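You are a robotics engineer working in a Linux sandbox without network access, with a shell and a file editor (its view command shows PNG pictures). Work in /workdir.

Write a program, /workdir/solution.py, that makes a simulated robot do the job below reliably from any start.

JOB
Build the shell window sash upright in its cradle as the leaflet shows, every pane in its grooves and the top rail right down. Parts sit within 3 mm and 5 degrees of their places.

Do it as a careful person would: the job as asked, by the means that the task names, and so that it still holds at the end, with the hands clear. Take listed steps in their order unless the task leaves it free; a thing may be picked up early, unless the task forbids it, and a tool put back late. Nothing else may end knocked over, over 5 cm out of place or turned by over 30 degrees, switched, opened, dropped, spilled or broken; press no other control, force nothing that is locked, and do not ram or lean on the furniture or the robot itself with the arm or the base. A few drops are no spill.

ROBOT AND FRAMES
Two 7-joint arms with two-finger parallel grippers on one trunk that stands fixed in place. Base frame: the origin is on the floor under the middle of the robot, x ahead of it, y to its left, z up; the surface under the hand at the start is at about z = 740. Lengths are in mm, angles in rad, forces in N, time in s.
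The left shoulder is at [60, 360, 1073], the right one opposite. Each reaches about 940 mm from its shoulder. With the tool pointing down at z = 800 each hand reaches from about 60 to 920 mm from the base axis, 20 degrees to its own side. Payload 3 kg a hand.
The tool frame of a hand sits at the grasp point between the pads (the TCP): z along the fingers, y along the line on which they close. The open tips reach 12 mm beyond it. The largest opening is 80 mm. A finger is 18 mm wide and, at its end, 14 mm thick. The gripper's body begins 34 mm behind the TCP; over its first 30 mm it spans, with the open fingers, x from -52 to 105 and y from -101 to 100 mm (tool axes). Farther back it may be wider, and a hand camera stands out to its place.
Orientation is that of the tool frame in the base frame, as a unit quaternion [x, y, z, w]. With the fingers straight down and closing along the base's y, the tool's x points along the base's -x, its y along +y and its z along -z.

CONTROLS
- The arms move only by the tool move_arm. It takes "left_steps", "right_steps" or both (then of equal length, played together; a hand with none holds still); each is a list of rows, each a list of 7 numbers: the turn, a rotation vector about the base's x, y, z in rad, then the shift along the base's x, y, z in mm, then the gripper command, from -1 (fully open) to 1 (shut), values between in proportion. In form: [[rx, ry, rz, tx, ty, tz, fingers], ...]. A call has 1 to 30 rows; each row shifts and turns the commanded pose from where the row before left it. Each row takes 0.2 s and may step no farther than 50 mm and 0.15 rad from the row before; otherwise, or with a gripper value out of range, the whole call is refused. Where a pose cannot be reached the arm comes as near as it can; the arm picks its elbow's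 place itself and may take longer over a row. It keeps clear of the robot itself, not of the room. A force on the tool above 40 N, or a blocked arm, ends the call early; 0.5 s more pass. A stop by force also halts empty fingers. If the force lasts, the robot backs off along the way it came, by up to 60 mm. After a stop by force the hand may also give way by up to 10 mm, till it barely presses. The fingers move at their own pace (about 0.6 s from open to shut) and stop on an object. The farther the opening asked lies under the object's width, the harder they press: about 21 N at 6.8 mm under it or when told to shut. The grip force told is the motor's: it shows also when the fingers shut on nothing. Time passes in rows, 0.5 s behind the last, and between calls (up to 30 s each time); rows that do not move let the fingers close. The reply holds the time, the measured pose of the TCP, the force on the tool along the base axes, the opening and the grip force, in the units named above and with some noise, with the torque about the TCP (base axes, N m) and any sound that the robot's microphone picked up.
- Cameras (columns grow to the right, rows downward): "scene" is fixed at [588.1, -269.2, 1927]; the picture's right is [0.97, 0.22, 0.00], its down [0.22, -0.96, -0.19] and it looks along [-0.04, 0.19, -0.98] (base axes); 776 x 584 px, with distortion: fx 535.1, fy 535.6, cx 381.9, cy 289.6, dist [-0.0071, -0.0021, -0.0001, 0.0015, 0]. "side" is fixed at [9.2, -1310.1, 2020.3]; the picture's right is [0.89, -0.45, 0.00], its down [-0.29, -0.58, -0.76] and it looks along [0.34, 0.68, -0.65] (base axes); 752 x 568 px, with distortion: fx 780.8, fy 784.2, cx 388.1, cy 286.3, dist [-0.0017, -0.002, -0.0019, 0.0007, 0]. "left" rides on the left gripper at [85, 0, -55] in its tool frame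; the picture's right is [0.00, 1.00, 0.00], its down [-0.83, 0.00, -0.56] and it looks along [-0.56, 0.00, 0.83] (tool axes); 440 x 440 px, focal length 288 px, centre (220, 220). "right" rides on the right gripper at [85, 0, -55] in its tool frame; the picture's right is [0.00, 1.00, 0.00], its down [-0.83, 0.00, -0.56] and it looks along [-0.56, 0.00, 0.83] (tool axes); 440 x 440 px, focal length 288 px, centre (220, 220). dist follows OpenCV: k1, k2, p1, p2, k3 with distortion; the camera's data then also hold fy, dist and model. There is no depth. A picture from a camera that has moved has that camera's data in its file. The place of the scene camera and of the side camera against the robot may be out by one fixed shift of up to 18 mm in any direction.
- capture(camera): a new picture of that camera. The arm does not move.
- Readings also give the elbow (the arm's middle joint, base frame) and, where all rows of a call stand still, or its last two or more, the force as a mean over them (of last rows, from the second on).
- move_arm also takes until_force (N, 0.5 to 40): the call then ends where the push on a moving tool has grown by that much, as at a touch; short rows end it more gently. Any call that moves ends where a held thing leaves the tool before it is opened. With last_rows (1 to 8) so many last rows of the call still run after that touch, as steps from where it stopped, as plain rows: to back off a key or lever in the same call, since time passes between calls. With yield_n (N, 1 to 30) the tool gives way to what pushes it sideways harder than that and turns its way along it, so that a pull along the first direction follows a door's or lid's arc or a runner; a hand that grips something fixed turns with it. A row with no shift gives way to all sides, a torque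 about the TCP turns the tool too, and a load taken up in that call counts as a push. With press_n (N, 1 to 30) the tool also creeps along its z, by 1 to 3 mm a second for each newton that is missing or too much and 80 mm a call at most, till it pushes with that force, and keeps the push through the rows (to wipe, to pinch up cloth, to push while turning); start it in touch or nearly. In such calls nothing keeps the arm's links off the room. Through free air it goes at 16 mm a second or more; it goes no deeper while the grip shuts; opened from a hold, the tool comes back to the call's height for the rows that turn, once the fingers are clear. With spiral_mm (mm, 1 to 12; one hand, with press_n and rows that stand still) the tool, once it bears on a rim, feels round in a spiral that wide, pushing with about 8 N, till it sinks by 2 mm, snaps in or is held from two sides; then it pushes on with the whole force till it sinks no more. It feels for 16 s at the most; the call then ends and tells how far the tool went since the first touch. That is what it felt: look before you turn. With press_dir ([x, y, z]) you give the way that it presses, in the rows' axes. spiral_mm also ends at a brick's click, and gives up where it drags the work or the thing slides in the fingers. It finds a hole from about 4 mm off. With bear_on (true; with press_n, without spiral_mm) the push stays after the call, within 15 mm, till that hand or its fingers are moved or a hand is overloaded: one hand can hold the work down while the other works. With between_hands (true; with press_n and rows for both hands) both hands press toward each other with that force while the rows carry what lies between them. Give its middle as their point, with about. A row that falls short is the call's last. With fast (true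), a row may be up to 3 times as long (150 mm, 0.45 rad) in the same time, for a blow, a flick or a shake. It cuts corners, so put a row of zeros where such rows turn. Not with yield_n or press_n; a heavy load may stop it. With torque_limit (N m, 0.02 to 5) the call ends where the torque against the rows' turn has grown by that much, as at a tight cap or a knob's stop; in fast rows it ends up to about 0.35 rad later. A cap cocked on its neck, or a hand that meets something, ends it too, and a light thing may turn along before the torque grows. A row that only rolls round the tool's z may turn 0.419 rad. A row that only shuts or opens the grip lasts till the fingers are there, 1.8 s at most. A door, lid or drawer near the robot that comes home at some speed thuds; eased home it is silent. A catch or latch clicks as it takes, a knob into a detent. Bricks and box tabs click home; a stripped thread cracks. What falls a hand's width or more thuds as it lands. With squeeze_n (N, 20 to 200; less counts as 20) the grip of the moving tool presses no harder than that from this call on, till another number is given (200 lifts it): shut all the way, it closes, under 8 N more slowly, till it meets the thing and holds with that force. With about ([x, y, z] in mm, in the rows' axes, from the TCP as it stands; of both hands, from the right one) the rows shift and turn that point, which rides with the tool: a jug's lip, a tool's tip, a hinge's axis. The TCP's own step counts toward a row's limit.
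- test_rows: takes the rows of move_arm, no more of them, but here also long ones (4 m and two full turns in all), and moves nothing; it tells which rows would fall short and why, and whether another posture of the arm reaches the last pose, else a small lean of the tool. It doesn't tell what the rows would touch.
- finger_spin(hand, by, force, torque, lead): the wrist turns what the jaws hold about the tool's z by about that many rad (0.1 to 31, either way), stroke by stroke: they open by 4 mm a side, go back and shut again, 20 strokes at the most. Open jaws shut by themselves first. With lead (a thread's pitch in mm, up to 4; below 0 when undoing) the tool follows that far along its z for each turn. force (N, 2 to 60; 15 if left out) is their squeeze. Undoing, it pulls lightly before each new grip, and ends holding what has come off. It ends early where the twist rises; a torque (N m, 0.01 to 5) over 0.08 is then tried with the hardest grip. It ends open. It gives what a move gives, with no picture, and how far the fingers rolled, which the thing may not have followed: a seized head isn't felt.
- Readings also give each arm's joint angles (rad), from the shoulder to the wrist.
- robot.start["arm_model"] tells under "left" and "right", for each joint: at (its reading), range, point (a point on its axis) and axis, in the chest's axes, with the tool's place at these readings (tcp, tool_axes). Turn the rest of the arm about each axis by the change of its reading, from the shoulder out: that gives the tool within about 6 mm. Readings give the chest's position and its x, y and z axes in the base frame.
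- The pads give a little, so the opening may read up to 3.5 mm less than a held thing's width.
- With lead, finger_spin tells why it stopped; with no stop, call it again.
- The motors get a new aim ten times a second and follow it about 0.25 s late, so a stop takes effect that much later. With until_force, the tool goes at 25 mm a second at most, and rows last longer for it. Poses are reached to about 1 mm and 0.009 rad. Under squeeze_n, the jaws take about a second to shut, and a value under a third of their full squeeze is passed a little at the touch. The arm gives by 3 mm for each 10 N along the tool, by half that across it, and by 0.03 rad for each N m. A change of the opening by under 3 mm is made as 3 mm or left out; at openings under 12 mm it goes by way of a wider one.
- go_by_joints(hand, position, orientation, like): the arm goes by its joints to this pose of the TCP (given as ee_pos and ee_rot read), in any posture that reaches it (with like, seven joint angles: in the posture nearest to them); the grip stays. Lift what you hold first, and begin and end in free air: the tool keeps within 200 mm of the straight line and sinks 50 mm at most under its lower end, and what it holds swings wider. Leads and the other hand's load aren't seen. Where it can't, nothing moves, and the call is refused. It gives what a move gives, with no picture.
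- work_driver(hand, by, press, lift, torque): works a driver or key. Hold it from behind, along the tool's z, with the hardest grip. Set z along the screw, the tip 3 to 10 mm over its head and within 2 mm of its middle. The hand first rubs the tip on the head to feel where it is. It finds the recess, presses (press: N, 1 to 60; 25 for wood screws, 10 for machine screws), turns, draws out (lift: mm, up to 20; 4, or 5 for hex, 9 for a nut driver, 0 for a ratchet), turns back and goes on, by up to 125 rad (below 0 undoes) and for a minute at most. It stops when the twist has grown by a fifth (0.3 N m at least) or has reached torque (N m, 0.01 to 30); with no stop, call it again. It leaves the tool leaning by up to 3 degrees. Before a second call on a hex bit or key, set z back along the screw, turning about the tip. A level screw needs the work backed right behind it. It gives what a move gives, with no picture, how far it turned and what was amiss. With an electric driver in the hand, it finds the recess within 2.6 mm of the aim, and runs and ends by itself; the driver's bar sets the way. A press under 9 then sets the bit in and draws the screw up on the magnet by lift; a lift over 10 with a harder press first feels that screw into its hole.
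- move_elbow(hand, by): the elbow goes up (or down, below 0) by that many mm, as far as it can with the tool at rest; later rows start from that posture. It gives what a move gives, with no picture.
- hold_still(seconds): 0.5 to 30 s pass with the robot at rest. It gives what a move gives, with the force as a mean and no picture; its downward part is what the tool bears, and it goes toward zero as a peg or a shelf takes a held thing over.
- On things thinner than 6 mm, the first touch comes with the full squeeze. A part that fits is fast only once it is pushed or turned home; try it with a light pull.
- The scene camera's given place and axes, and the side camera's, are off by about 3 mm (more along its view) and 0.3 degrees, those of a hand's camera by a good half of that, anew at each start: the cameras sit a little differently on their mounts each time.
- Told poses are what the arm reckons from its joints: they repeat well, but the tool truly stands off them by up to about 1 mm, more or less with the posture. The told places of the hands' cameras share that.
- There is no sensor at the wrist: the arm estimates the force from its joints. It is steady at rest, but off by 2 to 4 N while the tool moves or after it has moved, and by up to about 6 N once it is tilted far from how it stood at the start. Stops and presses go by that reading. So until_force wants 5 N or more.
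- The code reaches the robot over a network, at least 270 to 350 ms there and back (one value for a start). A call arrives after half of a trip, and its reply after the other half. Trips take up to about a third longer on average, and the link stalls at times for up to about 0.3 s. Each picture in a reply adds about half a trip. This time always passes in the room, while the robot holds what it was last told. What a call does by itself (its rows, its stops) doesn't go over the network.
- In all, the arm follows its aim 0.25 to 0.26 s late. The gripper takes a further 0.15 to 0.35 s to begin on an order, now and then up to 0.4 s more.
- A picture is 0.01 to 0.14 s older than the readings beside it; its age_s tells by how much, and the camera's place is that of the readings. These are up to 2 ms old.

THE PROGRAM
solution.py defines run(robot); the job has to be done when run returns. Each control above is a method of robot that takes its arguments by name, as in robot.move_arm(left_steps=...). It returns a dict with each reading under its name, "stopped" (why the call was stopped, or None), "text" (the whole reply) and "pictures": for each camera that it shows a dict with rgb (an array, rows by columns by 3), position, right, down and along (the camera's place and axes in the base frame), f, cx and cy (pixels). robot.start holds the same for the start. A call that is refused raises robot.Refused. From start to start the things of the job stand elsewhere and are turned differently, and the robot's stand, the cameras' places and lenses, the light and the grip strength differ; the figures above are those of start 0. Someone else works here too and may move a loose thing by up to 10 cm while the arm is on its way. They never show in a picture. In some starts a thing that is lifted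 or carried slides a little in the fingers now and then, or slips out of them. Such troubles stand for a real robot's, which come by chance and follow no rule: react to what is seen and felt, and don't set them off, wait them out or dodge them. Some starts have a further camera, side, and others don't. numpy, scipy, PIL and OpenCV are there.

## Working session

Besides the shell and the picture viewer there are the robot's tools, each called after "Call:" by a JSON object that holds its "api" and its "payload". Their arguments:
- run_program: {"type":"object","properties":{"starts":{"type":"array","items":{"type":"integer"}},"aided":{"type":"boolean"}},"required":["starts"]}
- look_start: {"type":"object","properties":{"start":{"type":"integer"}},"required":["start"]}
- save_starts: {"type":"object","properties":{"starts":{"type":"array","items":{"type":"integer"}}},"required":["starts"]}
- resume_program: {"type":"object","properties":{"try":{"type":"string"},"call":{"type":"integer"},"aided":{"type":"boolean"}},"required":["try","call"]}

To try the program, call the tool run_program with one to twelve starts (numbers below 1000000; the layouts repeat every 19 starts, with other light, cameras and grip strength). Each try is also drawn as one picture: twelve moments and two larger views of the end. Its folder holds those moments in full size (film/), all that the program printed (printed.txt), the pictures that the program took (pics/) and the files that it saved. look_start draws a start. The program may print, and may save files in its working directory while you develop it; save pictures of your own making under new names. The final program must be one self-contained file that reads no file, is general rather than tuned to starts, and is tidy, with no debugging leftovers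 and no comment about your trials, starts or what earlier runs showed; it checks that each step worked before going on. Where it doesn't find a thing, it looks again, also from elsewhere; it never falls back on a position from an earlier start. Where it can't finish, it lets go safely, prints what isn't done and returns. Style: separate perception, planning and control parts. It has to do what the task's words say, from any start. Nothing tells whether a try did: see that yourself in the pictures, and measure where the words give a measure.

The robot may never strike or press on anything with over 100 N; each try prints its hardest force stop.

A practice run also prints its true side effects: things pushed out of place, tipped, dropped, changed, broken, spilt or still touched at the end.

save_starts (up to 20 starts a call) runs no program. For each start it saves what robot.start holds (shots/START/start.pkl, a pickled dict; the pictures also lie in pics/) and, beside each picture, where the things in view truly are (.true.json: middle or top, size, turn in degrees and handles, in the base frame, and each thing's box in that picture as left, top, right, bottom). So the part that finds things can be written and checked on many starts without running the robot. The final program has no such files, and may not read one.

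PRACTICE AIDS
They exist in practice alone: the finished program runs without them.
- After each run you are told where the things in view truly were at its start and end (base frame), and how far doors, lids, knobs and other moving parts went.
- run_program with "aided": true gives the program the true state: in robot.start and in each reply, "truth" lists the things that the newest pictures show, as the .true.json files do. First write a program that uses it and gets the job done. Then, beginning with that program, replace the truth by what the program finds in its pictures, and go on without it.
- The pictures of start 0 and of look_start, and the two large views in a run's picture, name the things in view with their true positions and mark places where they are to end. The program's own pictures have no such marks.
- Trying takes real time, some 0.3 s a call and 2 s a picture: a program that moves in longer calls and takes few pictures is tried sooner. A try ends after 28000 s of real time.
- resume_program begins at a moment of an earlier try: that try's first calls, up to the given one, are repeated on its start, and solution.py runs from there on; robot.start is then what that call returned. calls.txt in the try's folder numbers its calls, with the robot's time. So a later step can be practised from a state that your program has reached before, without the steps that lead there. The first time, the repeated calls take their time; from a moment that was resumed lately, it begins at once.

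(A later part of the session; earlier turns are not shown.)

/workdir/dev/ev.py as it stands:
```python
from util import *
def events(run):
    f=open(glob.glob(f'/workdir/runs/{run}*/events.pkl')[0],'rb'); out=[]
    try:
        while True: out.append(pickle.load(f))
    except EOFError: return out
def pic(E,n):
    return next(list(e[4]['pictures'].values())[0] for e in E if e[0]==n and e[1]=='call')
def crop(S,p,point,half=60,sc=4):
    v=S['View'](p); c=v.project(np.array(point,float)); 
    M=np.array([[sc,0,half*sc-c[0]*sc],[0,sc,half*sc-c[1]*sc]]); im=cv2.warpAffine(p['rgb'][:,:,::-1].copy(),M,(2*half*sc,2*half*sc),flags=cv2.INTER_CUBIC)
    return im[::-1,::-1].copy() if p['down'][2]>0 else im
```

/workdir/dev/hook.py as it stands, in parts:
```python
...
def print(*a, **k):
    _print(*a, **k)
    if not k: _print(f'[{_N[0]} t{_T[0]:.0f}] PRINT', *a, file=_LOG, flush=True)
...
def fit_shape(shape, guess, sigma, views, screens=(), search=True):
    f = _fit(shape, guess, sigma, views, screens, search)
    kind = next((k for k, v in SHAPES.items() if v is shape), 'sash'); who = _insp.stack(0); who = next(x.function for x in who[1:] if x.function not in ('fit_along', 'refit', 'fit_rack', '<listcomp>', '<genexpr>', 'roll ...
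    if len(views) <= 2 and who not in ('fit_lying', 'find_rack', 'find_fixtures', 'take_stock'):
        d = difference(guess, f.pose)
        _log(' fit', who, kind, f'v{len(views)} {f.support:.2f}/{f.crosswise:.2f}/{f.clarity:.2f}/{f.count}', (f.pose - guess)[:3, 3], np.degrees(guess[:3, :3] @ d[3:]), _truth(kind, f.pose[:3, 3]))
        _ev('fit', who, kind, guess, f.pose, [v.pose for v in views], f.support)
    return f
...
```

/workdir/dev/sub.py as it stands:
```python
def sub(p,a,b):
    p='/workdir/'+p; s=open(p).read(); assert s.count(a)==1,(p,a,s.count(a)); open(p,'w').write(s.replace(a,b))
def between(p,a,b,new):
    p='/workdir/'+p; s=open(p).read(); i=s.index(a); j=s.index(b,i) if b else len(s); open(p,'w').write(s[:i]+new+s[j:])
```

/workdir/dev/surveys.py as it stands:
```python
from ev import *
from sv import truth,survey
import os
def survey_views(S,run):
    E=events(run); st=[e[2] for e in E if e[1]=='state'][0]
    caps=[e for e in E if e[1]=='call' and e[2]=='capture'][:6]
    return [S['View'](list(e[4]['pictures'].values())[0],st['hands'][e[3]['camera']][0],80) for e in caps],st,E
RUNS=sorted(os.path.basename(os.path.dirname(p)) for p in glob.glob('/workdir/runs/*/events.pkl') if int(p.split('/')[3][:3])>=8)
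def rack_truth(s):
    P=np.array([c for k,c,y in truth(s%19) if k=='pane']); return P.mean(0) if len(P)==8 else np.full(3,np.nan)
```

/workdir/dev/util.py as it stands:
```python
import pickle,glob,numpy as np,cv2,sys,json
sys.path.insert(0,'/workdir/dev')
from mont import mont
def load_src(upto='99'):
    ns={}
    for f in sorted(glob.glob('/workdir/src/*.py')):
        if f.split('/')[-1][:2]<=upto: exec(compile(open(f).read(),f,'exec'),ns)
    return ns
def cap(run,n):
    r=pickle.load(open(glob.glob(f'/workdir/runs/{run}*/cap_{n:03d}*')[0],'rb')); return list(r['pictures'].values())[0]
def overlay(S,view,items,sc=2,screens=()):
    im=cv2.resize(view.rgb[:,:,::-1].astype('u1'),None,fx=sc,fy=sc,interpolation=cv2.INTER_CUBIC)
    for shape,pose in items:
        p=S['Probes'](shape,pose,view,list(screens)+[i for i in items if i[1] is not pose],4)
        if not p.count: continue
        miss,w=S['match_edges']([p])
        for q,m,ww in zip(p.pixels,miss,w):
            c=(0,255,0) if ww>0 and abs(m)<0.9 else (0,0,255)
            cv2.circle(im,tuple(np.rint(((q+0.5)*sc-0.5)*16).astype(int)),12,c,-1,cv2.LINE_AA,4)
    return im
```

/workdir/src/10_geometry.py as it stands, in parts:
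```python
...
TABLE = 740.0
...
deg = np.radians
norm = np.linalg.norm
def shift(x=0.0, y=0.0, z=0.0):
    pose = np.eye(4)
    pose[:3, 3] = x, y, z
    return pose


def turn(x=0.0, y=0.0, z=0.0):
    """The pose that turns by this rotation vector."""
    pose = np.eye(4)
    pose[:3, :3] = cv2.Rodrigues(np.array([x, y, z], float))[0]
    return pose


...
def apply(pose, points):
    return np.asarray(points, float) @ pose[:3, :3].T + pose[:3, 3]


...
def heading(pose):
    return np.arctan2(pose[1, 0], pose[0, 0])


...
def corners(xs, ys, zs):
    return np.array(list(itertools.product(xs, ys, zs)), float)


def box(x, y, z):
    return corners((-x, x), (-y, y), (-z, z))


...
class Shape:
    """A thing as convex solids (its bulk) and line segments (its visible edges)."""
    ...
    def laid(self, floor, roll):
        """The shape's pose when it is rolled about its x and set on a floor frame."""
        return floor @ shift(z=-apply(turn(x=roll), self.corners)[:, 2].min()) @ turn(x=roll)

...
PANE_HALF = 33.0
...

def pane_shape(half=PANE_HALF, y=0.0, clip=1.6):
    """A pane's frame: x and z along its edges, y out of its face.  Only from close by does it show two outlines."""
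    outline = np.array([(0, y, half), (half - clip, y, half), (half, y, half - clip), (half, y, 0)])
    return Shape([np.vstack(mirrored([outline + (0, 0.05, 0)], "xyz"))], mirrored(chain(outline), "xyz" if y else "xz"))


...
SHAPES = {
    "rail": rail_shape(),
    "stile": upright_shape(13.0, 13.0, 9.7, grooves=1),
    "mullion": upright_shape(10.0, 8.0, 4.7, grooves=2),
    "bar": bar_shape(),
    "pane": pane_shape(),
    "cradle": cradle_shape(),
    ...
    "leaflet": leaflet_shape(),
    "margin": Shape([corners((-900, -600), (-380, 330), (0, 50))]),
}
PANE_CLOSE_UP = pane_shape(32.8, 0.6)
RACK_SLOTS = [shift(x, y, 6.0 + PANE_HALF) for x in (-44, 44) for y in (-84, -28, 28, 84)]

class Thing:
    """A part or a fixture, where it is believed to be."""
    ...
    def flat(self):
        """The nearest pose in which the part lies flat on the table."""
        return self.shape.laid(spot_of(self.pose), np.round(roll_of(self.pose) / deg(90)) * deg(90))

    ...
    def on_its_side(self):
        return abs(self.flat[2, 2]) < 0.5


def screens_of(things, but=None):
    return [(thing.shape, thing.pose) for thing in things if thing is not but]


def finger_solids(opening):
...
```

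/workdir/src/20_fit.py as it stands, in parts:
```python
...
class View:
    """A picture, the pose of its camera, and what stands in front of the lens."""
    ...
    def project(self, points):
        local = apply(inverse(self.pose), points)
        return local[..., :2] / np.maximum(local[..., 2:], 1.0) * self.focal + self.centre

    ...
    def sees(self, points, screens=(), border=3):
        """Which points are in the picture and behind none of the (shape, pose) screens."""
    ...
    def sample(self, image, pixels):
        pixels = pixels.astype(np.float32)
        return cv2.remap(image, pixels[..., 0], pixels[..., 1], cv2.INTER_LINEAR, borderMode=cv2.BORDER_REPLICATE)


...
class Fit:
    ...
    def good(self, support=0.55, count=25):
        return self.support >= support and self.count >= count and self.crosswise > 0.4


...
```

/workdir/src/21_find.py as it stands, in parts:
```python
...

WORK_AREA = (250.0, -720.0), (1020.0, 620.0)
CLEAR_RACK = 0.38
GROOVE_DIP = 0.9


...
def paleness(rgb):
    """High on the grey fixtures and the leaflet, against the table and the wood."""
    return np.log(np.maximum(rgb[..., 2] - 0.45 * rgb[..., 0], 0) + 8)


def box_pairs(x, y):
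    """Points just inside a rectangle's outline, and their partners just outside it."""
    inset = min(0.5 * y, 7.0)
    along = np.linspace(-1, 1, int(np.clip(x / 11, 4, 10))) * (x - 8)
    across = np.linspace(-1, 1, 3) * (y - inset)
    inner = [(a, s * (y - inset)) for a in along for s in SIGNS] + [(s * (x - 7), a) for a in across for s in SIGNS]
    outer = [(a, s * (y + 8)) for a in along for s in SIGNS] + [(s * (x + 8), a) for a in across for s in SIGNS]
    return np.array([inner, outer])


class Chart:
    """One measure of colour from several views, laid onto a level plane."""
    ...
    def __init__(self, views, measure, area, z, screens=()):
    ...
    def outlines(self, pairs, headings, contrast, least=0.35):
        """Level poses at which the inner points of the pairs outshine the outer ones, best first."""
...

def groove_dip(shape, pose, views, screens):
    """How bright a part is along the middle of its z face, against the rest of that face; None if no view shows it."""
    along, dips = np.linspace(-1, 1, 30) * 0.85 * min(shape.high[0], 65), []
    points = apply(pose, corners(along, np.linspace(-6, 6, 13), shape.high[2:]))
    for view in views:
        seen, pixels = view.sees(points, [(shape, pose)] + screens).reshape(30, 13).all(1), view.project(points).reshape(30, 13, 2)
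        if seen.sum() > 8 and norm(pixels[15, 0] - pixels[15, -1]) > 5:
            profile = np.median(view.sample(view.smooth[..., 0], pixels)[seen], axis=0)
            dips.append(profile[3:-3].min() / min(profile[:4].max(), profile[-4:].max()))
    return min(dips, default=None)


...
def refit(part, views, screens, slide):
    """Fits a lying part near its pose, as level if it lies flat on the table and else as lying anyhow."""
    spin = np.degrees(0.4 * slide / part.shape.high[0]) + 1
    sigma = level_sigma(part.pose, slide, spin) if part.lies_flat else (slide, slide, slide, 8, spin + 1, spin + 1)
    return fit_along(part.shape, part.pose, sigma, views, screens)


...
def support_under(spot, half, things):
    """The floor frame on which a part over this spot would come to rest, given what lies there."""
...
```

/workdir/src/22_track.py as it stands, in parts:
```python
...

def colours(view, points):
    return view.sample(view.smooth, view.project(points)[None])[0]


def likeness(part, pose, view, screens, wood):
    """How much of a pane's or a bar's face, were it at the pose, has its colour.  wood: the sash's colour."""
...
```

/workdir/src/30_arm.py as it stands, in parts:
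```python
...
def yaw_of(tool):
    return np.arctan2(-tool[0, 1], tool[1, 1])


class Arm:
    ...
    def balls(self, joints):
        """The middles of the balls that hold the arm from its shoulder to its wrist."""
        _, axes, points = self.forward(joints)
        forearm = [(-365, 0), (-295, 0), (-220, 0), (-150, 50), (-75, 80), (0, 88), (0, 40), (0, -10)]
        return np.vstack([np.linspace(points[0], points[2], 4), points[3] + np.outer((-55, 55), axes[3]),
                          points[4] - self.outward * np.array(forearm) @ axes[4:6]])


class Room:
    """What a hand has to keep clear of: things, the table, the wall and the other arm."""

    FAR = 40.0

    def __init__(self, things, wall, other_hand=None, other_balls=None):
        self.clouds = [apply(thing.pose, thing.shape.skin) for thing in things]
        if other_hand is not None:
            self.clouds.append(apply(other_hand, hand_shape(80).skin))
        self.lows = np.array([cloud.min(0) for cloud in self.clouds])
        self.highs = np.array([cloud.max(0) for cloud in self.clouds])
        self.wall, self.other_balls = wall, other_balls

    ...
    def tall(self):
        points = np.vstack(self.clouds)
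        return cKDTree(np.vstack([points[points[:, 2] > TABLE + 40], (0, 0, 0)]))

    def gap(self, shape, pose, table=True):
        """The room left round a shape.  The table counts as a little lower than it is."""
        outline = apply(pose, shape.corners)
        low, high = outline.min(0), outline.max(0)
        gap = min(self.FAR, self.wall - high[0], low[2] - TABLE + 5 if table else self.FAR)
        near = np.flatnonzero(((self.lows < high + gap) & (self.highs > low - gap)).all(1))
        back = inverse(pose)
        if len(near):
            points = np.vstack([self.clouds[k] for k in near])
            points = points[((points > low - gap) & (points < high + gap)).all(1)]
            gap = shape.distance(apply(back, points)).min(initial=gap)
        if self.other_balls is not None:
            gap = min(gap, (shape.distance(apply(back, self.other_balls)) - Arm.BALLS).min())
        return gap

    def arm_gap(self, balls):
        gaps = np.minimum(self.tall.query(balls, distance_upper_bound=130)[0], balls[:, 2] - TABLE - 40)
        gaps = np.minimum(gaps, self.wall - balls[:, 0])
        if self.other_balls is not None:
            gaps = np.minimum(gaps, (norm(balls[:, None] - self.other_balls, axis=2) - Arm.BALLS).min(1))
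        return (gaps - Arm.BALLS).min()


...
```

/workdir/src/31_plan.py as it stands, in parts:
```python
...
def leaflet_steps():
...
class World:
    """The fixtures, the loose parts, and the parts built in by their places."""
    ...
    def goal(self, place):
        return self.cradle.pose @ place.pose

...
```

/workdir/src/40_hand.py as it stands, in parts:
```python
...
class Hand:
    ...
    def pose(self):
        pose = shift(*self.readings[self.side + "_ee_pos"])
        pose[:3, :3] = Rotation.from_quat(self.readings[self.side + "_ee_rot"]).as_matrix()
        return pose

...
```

View /workdir/v/a.png

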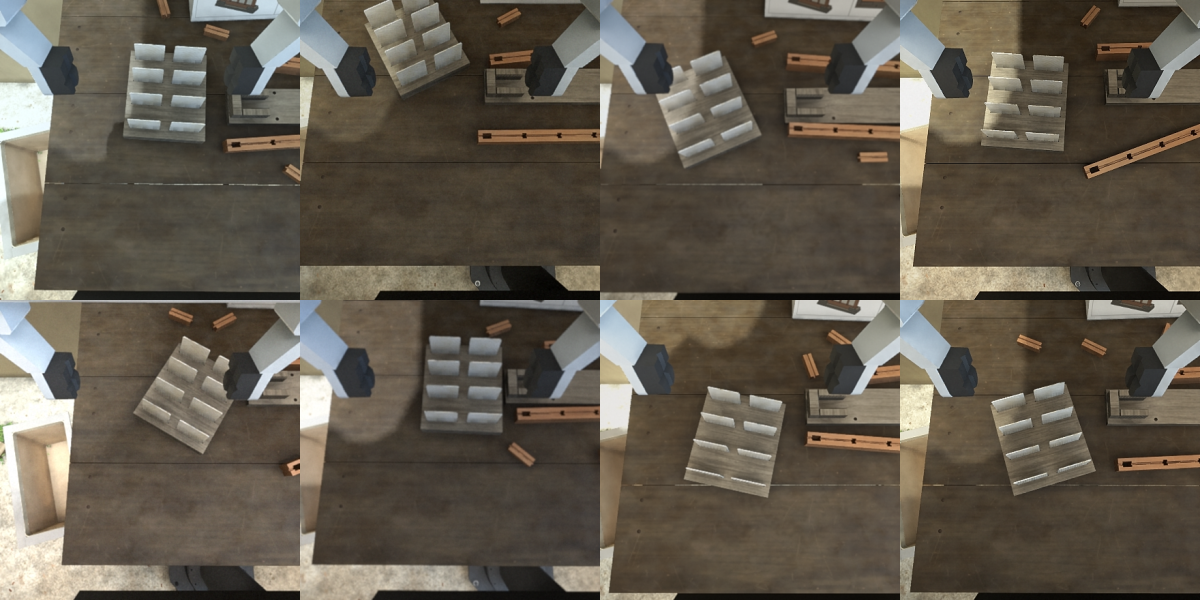

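```bash
cd /workdir && cp -r src src_v2 && cd dev && cat sub.py && cat > e.py <<'EOF'
from sub import *
# geometry
sub('src/10_geometry.py','''    "margin": Shape([corners((-900, -600), (-380, 330), (0, 50))]),
}
''','''    "margin": Shape([corners((-900, -600), (-380, 330), (0, 50))]),
}
TABLE_END = Shape([box(0.01, 0.01, 0.01)], [((-110, 0, 0), (110, 0, 0))], 3.0)
''')
sub('src/10_geometry.py','''        return abs(self.flat[2, 2]) < 0.5
''','''        return abs(self.flat[2, 2]) < 0.5

    @property
    def racked(self):
        """Whether it is a pane that stands upright, as it only does in a slot."""
        return self.kind == "pane" and abs(self.pose[2, 1]) < 0.1
''')
sub('src/10_geometry.py','''def screens_of(''','''def facing_out(pane):
    """A fallen pane's pose, relabelled so that its z points to the edge to take it by: the highest, or else the leftmost."""
    return max((pane @ turn(y=deg(by)) for by in (0, 90, 180, 270)), key=lambda pose: pose[2, 2] + 0.3 * pose[1, 2])


def screens_of(''')
# perception
sub('src/21_find.py','(1020.0, 620.0)','(1020.0, 720.0)')
sub('src/21_find.py','''def groove_dip(''','''def find_table_end(view, start, screens):
    """The y of the table's left end: the first clear, straight edge from a point on the table on; None if there is none."""
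    fits = [fit_shape(TABLE_END, shift(*start) @ shift(y=by), (0, 4, 0, 0, 0, 1), [view], screens) for by in range(0, 500, 10)]
    least = max(0.4, 0.8 * max(fit.clarity for fit in fits if fit.count > 25 or not fit.clarity))
    return next((fit.pose[1, 3] for fit in fits if fit.count > 25 and fit.clarity > least), None)


def groove_dip(''')
open('/workdir/src/21_find.py','a').write('''

def find_panes(views, count, known):
    """Finds up to that many fallen panes, flat or leaning.  Returns each with the support of its fit."""
    found, shape = {}, SHAPES["pane"]
    chart = Chart(views, paleness, WORK_AREA, TABLE + 10, screens_of(thing for thing in known if thing.top > TABLE + 60))
    for spot in chart.outlines(box_pairs(PANE_HALF - 3, PANE_HALF - 3), deg(np.arange(0, 90, 10)), 0.4)[:count + 2]:
        screens = screens_of([*known, *found])
        guesses = [shape.laid(spot, deg(90)), shape.laid(support_under(spot, (20, 20), known), deg(90))]
        guesses += [shape.laid(spot @ turn(z=deg(by)), deg(roll)) for by in (0, 90, 180, 270) for roll in (72, 54, 36)]
        fits = [refit(Thing("pane", guess), views, screens, 5.0) for guess in guesses]
        fits = [fit for fit in fits if fit.good(0.55, 30) and apply(fit.pose, shape.corners)[:, 2].min() > TABLE - 5]
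        fit = max(fits, key=lambda one: one.clarity + 0.08 * (one is fits[0]), default=None)
        if fit and fit.clarity > CLEAR_PANE and len(found) < count:
            found[Thing("pane", facing_out(fit.pose))] = fit.support
    return found
''')
sub('src/21_find.py','CLEAR_RACK = 0.38\n','CLEAR_RACK = 0.38\nCLEAR_PANE = 0.35\n')
EOF
python e.py && cat > t9.py <<'EOF'
from surveys import *
S=load_src('31'); globals().update(S)
np.set_printoptions(precision=1,suppress=True,linewidth=200)
for r in RUNS:
    if not r.startswith('011') and not r.startswith('010'): continue
    V,st,E=survey_views(S,r); c=st['fixtures']['cradle'][:3,3]
    things=[Thing(k,p) for k,p in st['fixtures'].items()]+[Thing(*x) for x in st['loose']]
    e=find_table_end(V[4],(c[0]-270,c[1]+300,TABLE),screens_of(things))
    print(r,c,None if e is None else round(e-c[1],1), round(np.degrees(heading(st['fixtures']['cradle'])),2))
EOF
python t9.py
```

```text
def sub(p,a,b):
    p='/workdir/'+p; s=open(p).read(); assert s.count(a)==1,(p,a,s.count(a)); open(p,'w').write(s.replace(a,b))
def between(p,a,b,new):
    p='/workdir/'+p; s=open(p).read(); i=s.index(a); j=s.index(b,i) if b else len(s); open(p,'w').write(s[:i]+new+s[j:])
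010_start38 [583.7  -0.3 740. ] 614.3 89.91
010_start39 [632.9  50.2 740. ] None 89.69
010_start40 [582.1  -1.1 740. ] 616.4 89.92
010_start41 [582.5  49.8 740. ] None 89.91
010_start44 [ 582.9 -100.   740. ] 617.8 89.96
010_start46 [ 584.3 -100.5  740. ] 615.2 89.99
010_start47 [632.3  50.7 740. ] None 90.01
010_start48 [633.9 -99.7 740. ] 614.3 90.07
011_start49 [581.8 -50.4 740. ] 614.6 89.96
011_start50 [632.8  50.1 740. ] None 89.93
011_start51 [582.6  50.2 740. ] None 89.81
011_start52 [633.9 -48.8 740. ] 612.9 89.86
011_start53 [633.2  -1.8 740. ] 616.1 89.85
011_start54 [633.2 -99.5 740. ] 614.5 89.98
011_start55 [633.   -0.2 740. ] 615.9 89.92
011_start56 [583.   -0.5 740. ] 613.1 89.97
011_start57 [582.2   0.1 740. ] 612.7 90.14
011_start67 [ 632.8 -100.1  740. ] 614.5 90.02
```

```bash
cd /workdir/dev && cat > t10.py <<'EOF'
from ev import *
import time
S=load_src('31'); globals().update(S)
np.set_printoptions(precision=1,suppress=True,linewidth=200)
E=events('015_start52'); st=[e[2] for e in events('011_start52') if e[1]=='state' and e[0]==297][0]
w=World({k:Thing(k,p) for k,p in st['fixtures'].items()},[Thing(*x) for x in st['loose']]); pl={p.name:p for s in leaflet_steps() for p in s}
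for n in st['built']: w.built[pl[n]]=Thing(pl[n].kind,w.goal(pl[n]))
for n in (307,316,325,334):
    e=[e for e in E if e[0]==n and e[1]=='call'][0]; T=[t for t in e[4]['truth'] if 'pane' in t['name']]
    known=[t for t in w.things() if not(t in w.loose and t.kind=='pane' and not any(norm(np.array(x['centre'])-t.centre)<10 for x in T))]
    v=View(pic(E,n),st['hands']['left'][0],80); t0=time.time()
    F=find_panes([v],5,known); print(n,[t['centre'] for t in T if t['centre'][2]<775],round(time.time()-t0,1))
    for p,s in F.items(): print('  ',p.centre,'tilt',round(np.degrees(np.arccos(abs(p.pose[2,1])))),'flat',p.lies_flat,round(s,2),round(refit(p,[v],screens_of(known),2.5).clarity,2))
EOF
python t10.py
```

```text
307 [[701.0, 174.0, 741.0]] 7.1
   [700.2 175.2 752.4] tilt 4 flat False 1.0 0.88
   [578.7 403.7 763.8] tilt 59 flat False 0.79 0.54
   [509.2 306.5 770.2] tilt 67 flat False 0.88 0.69
   [712.7 348.1 749.6] tilt 18 flat False 0.97 0.63
   [620.9 383.7 764.8] tilt 62 flat False 0.87 0.65
316 [[619.0, 173.0, 760.0], [701.0, 174.0, 741.0]] 7.0
   [699.6 173.4 751.9] tilt 1 flat False 0.96 0.84
   [620.5 173.7 761.7] tilt 32 flat False 1.0 0.87
   [577.9 410.4 757.4] tilt 9 flat False 0.74 0.44
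   [521.5 299.4 758.4] tilt 40 flat False 0.8 0.54
   [624.3 402.8 771.1] tilt 64 flat False 0.94 0.0
325 [[619.0, 174.0, 760.0], [822.0, -113.0, 741.0], [701.0, 174.0, 741.0]] 4.8
   [700.  171.8 750.9] tilt 5 flat False 0.97 0.85
   [ 819.6 -109.9  751.5] tilt 7 flat False 1.0 0.89
   [620.1 173.5 760.8] tilt 31 flat False 1.0 0.88
   [508.7 300.1 767.6] tilt 63 flat False 0.87 0.59
   [710.8 344.9 756.2] tilt 12 flat False 0.65 0.51
334 [[728.0, 36.0, 741.0], [619.0, 174.0, 760.0], [822.0, -113.0, 741.0], [701.0, 174.0, 741.0]] 6.0
   [ 817.3 -113.4  751. ] tilt 1 flat False 1.0 0.89
   [ 623.2 -228.7  810.9] tilt 58 flat False 0.68 0.48
   [731.   36.8 750.6] tilt 13 flat False 0.77 0.65
   [ 618.8 -202.2  815.5] tilt 4 flat False 0.81 0.57
   [620.5   2.4 751.3] tilt 20 flat False 0.77 0.55
```

```bash
cd /workdir/dev && cat >> t10.py <<'EOF'
    for p,s in F.items():
        g=np.linspace(-27,27,10); inner=apply(p.pose,corners(g,(0,),g)); inner=inner[v.sees(inner,screens_of(known))]
        pr=box_pairs(33,33); a,b=(apply(p.pose@turn(x=np.pi/2),np.c_[q,np.zeros(len(q))]) for q in pr); ok=v.sees(a,screens_of(known))&v.sees(b,screens_of(known))
        d=paleness(colours(v,a))-paleness(colours(v,b))
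        fl=refit(Thing('pane',p.flat),[v],screens_of(known),5.0)
        print('     ',p.centre,len(inner),np.percentile(paleness(colours(v,inner)),(5,50,95)).round(2).tolist() if len(inner) else None,'out',ok.sum(),np.mean(d[ok]>0.3).round(2),'flatfit',fl.pose[:3,3],round(fl.support,2),round(fl.clarity,2),fl.count)
EOF
python t10.py | grep -v tilt
```

```text
307 [[701.0, 174.0, 741.0]] 7.4
      [700.2 175.2 752.4] 100 [4.2, 4.31, 4.4] out 12 1.0 flatfit [703.1 172.9 740.1] 0.69 0.6 78
      [578.7 403.7 763.8] 50 [4.17, 4.3, 4.36] out 8 0.75 flatfit [588.9 410.3 773. ] 0.82 0.58 39
      [509.2 306.5 770.2] 63 [3.92, 3.97, 4.04] out 8 0.62 flatfit [505.9 308.  773. ] 0.84 0.65 38
      [712.7 348.1 749.6] 0 None out 0 nan flatfit [711.3 346.6 740. ] 0.95 0.71 21
      [620.9 383.7 764.8] 54 [4.13, 4.33, 4.4] out 8 0.5 flatfit [623.9 392.9 773. ] 0.78 0.59 37
316 [[619.0, 173.0, 760.0], [701.0, 174.0, 741.0]] 7.5
      [699.6 173.4 751.9] 100 [4.2, 4.34, 4.42] out 11 0.82 flatfit [703.6 173.4 740.1] 0.82 0.71 80
      [620.5 173.7 761.7] 100 [4.2, 4.42, 4.51] out 11 1.0 flatfit [621.4 169.6 740. ] 0.71 0.59 48
      [577.9 410.4 757.4] 3 [4.04, 4.07, 4.21] out 1 0.0 flatfit [577.9 410.4 740. ] 0.0 0.0 0
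      [521.5 299.4 758.4] 40 [3.82, 3.97, 4.07] out 6 0.83 flatfit [521.5 299.4 740. ] 0.0 0.0 0
      [624.3 402.8 771.1] 70 [4.26, 4.39, 4.44] out 8 0.5 flatfit [628.5 400.8 773. ] 0.5 0.13 40
325 [[619.0, 174.0, 760.0], [822.0, -113.0, 741.0], [701.0, 174.0, 741.0]] 5.2
      [700.  171.8 750.9] 88 [4.33, 4.47, 4.55] out 9 0.89 flatfit [703.3 175.7 740.1] 0.77 0.68 65
      [ 819.6 -109.9  751.5] 74 [4.61, 4.67, 4.76] out 9 1.0 flatfit [ 824.8 -112.6  740.1] 0.74 0.66 50
      [620.1 173.5 760.8] 96 [4.28, 4.49, 4.6] out 10 1.0 flatfit [619.2 170.2 740. ] 0.7 0.57 47
      [508.7 300.1 767.6] 60 [3.98, 4.11, 4.17] out 8 0.62 flatfit [506.4 294.2 773. ] 0.64 0.43 55
      [710.8 344.9 756.2] 4 [3.21, 3.77, 3.89] out 2 0.0 flatfit [709.1 345.3 740. ] 0.22 0.19 9
334 [[728.0, 36.0, 741.0], [619.0, 174.0, 760.0], [822.0, -113.0, 741.0], [701.0, 174.0, 741.0]] 5.7
      [ 817.3 -113.4  751. ] 100 [4.63, 4.68, 4.74] out 13 1.0 flatfit [ 824.4 -113.7  740.1] 0.49 0.44 69
      [ 623.2 -228.7  810.9] 71 [3.46, 3.88, 4.04] out 9 0.44 flatfit [ 618.4 -238.5  773. ] 0.7 0.51 30
      [731.   36.8 750.6] 86 [4.4, 4.48, 4.54] out 5 1.0 flatfit [732.8  37.6 740.1] 1.0 0.88 28
      [ 618.8 -202.2  815.5] 70 [3.0, 3.8, 4.2] out 11 0.45 flatfit [ 618.8 -202.2  740. ] 0.0 0.0 0
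      [620.5   2.4 751.3] 33 [3.76, 3.86, 3.98] out 6 0.67 flatfit [620.5   2.4 740. ] 0.0 0.0 0
numpy/_core/fromnumeric.py:3860: RuntimeWarning: Mean of empty slice.
  return _methods._mean(a, axis=axis, dtype=dtype,
numpy/_core/_methods.py:144: RuntimeWarning: invalid value encountered in scalar divide
  ret = ret.dtype.type(ret / rcount)
```

```bash
cd /workdir/dev && cat > e.py <<'EOF'
from sub import *
sub('src/10_geometry.py','def pane_shape(half=PANE_HALF, y=0.0, clip=1.6):','def pane_shape(half, y=0.0, clip=1.6):')
sub('src/10_geometry.py','"pane": pane_shape(),','"pane": pane_shape(PANE_HALF + 0.4),  # a bright thing looks a little larger than it is')
sub('src/21_find.py','CLEAR_PANE = 0.35\n','')
between('src/21_find.py','def find_panes(',None,'''def outshines(pane, view, screens, end):
    """Along how much of its outline a pane at this pose is paler than what lies round it on the table."""
    side = np.array([[(along, 0, PANE_HALF + by) for along in np.linspace(-27, 27, 10)] for by in (-4, 5)])
    inner, outer = np.concatenate([apply(pane @ turn(y=deg(by)), side) for by in (0, 90, 180, 270)], axis=1)
    seen = view.sees(inner, screens) & view.sees(outer, screens) & (outer[:, 1] < end - 3)
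    return np.sum(seen & (paleness(colours(view, inner)) > paleness(colours(view, outer)) + 0.2)) / max(seen.sum(), 18)


def find_panes(views, count, known, end):
    """Finds up to that many fallen panes, flat or leaning.  Returns each with the support of its fit."""
    found, shape = {}, SHAPES["pane"]
    chart = Chart(views, paleness, WORK_AREA, TABLE + 10, screens_of(thing for thing in known if thing.top > TABLE + 60))
    for spot in chart.outlines(box_pairs(PANE_HALF - 3, PANE_HALF - 3), deg(np.arange(0, 90, 10)), 0.4)[:count + 4]:
        if len(found) < count:
            screens, near = screens_of([*known, *found]), [view for view in views if view.sees(spot[None, :3, 3])[0]]
            guesses = [shape.laid(spot, deg(90)), shape.laid(support_under(spot, (20, 20), known), deg(90))]
            guesses += [shape.laid(spot @ turn(z=deg(by)), deg(roll)) for by in (0, 90, 180, 270) for roll in (72, 54, 36)]
            fits = [refit(Thing("pane", guess), near, screens, 5.0) for guess in guesses]
            for fit in sorted(fits, key=lambda one: -one.clarity - 0.1 * (one is fits[0])):
                if fit.good(0.6, 25) and max(outshines(fit.pose, view, screens, end) for view in near) > 0.8:
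                    found[Thing("pane", facing_out(fit.pose))] = fit.support
                    break
    return found
''')
sub('src/22_track.py','''def colours(view, points):
    return view.sample(view.smooth, view.project(points)[None])[0]


''','')
sub('src/21_find.py','''def box_pairs(x, y):''','''def colours(view, points):
    return view.sample(view.smooth, view.project(points)[None])[0]


def box_pairs(x, y):''')
# arms and room
sub('src/30_arm.py','''    return np.arctan2(-tool[0, 1], tool[1, 1])''','''    return np.arctan2(-tool[1, 0] - tool[0, 1], tool[1, 1] - tool[0, 0])''')
sub('src/30_arm.py','''    """What a hand has to keep clear of: things, the table, the wall and the other arm."""''',
 '''    """What a hand has to keep clear of: things, the wall, the table as far as its left end, and the other arm."""''')
sub('src/30_arm.py','def __init__(self, things, wall, other_hand=None, other_balls=None):','def __init__(self, things, wall, end, other_hand=None, other_balls=None):')
sub('src/30_arm.py','self.wall, self.other_balls = wall, other_balls','self.wall, self.end, self.other_balls = wall, end, other_balls')
sub('src/30_arm.py','low[2] - TABLE + 5 if table else self.FAR)','max(low[2] - TABLE + 5, low[1] - self.end) if table else self.FAR)')
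sub('src/30_arm.py','''        gaps = np.minimum(self.tall.query(balls, distance_upper_bound=130)[0], balls[:, 2] - TABLE - 40)
        gaps = np.minimum(gaps, self.wall - balls[:, 0])
''','''        gaps = np.minimum(self.tall.query(balls, distance_upper_bound=130)[0], self.wall - balls[:, 0])
        gaps = np.minimum(gaps, np.maximum(balls[:, 2] - TABLE - 40, balls[:, 1] - self.end))
''')
EOF
python e.py && sed -i 's/find_panes(\[v\],5,known)/find_panes([v],5,known,np.inf)/' t10.py && python t10.py 2>&1 | grep -v flatfit
```

```text
307 [[701.0, 174.0, 741.0]] 9.6
   [703.3 173.7 740.1] tilt 0 flat True 1.0 0.87
   [694.1 345.2 754.3] tilt 41 flat False 0.97 0.73
316 [[619.0, 173.0, 760.0], [701.0, 174.0, 741.0]] 8.5
   [703.9 174.4 740.1] tilt 0 flat True 0.96 0.86
   [620.8 173.8 761.1] tilt 32 flat False 1.0 0.87
325 [[619.0, 174.0, 760.0], [822.0, -113.0, 741.0], [701.0, 174.0, 741.0]] 7.7
   [703.4 175.1 740.1] tilt 0 flat True 0.97 0.85
   [ 819.8 -110.4  750.6] tilt 1 flat False 1.0 0.89
   [620.4 173.6 760.6] tilt 32 flat False 1.0 0.88
334 [[728.0, 36.0, 741.0], [619.0, 174.0, 760.0], [822.0, -113.0, 741.0], [701.0, 174.0, 741.0]] 7.6
   [ 825.1 -113.3  740.1] tilt 0 flat True 0.97 0.88
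   [ 623.7 -221.1  759.2] tilt 38 flat False 0.7 0.5
   [733.2  36.9 740.1] tilt 0 flat True 0.93 0.86
```

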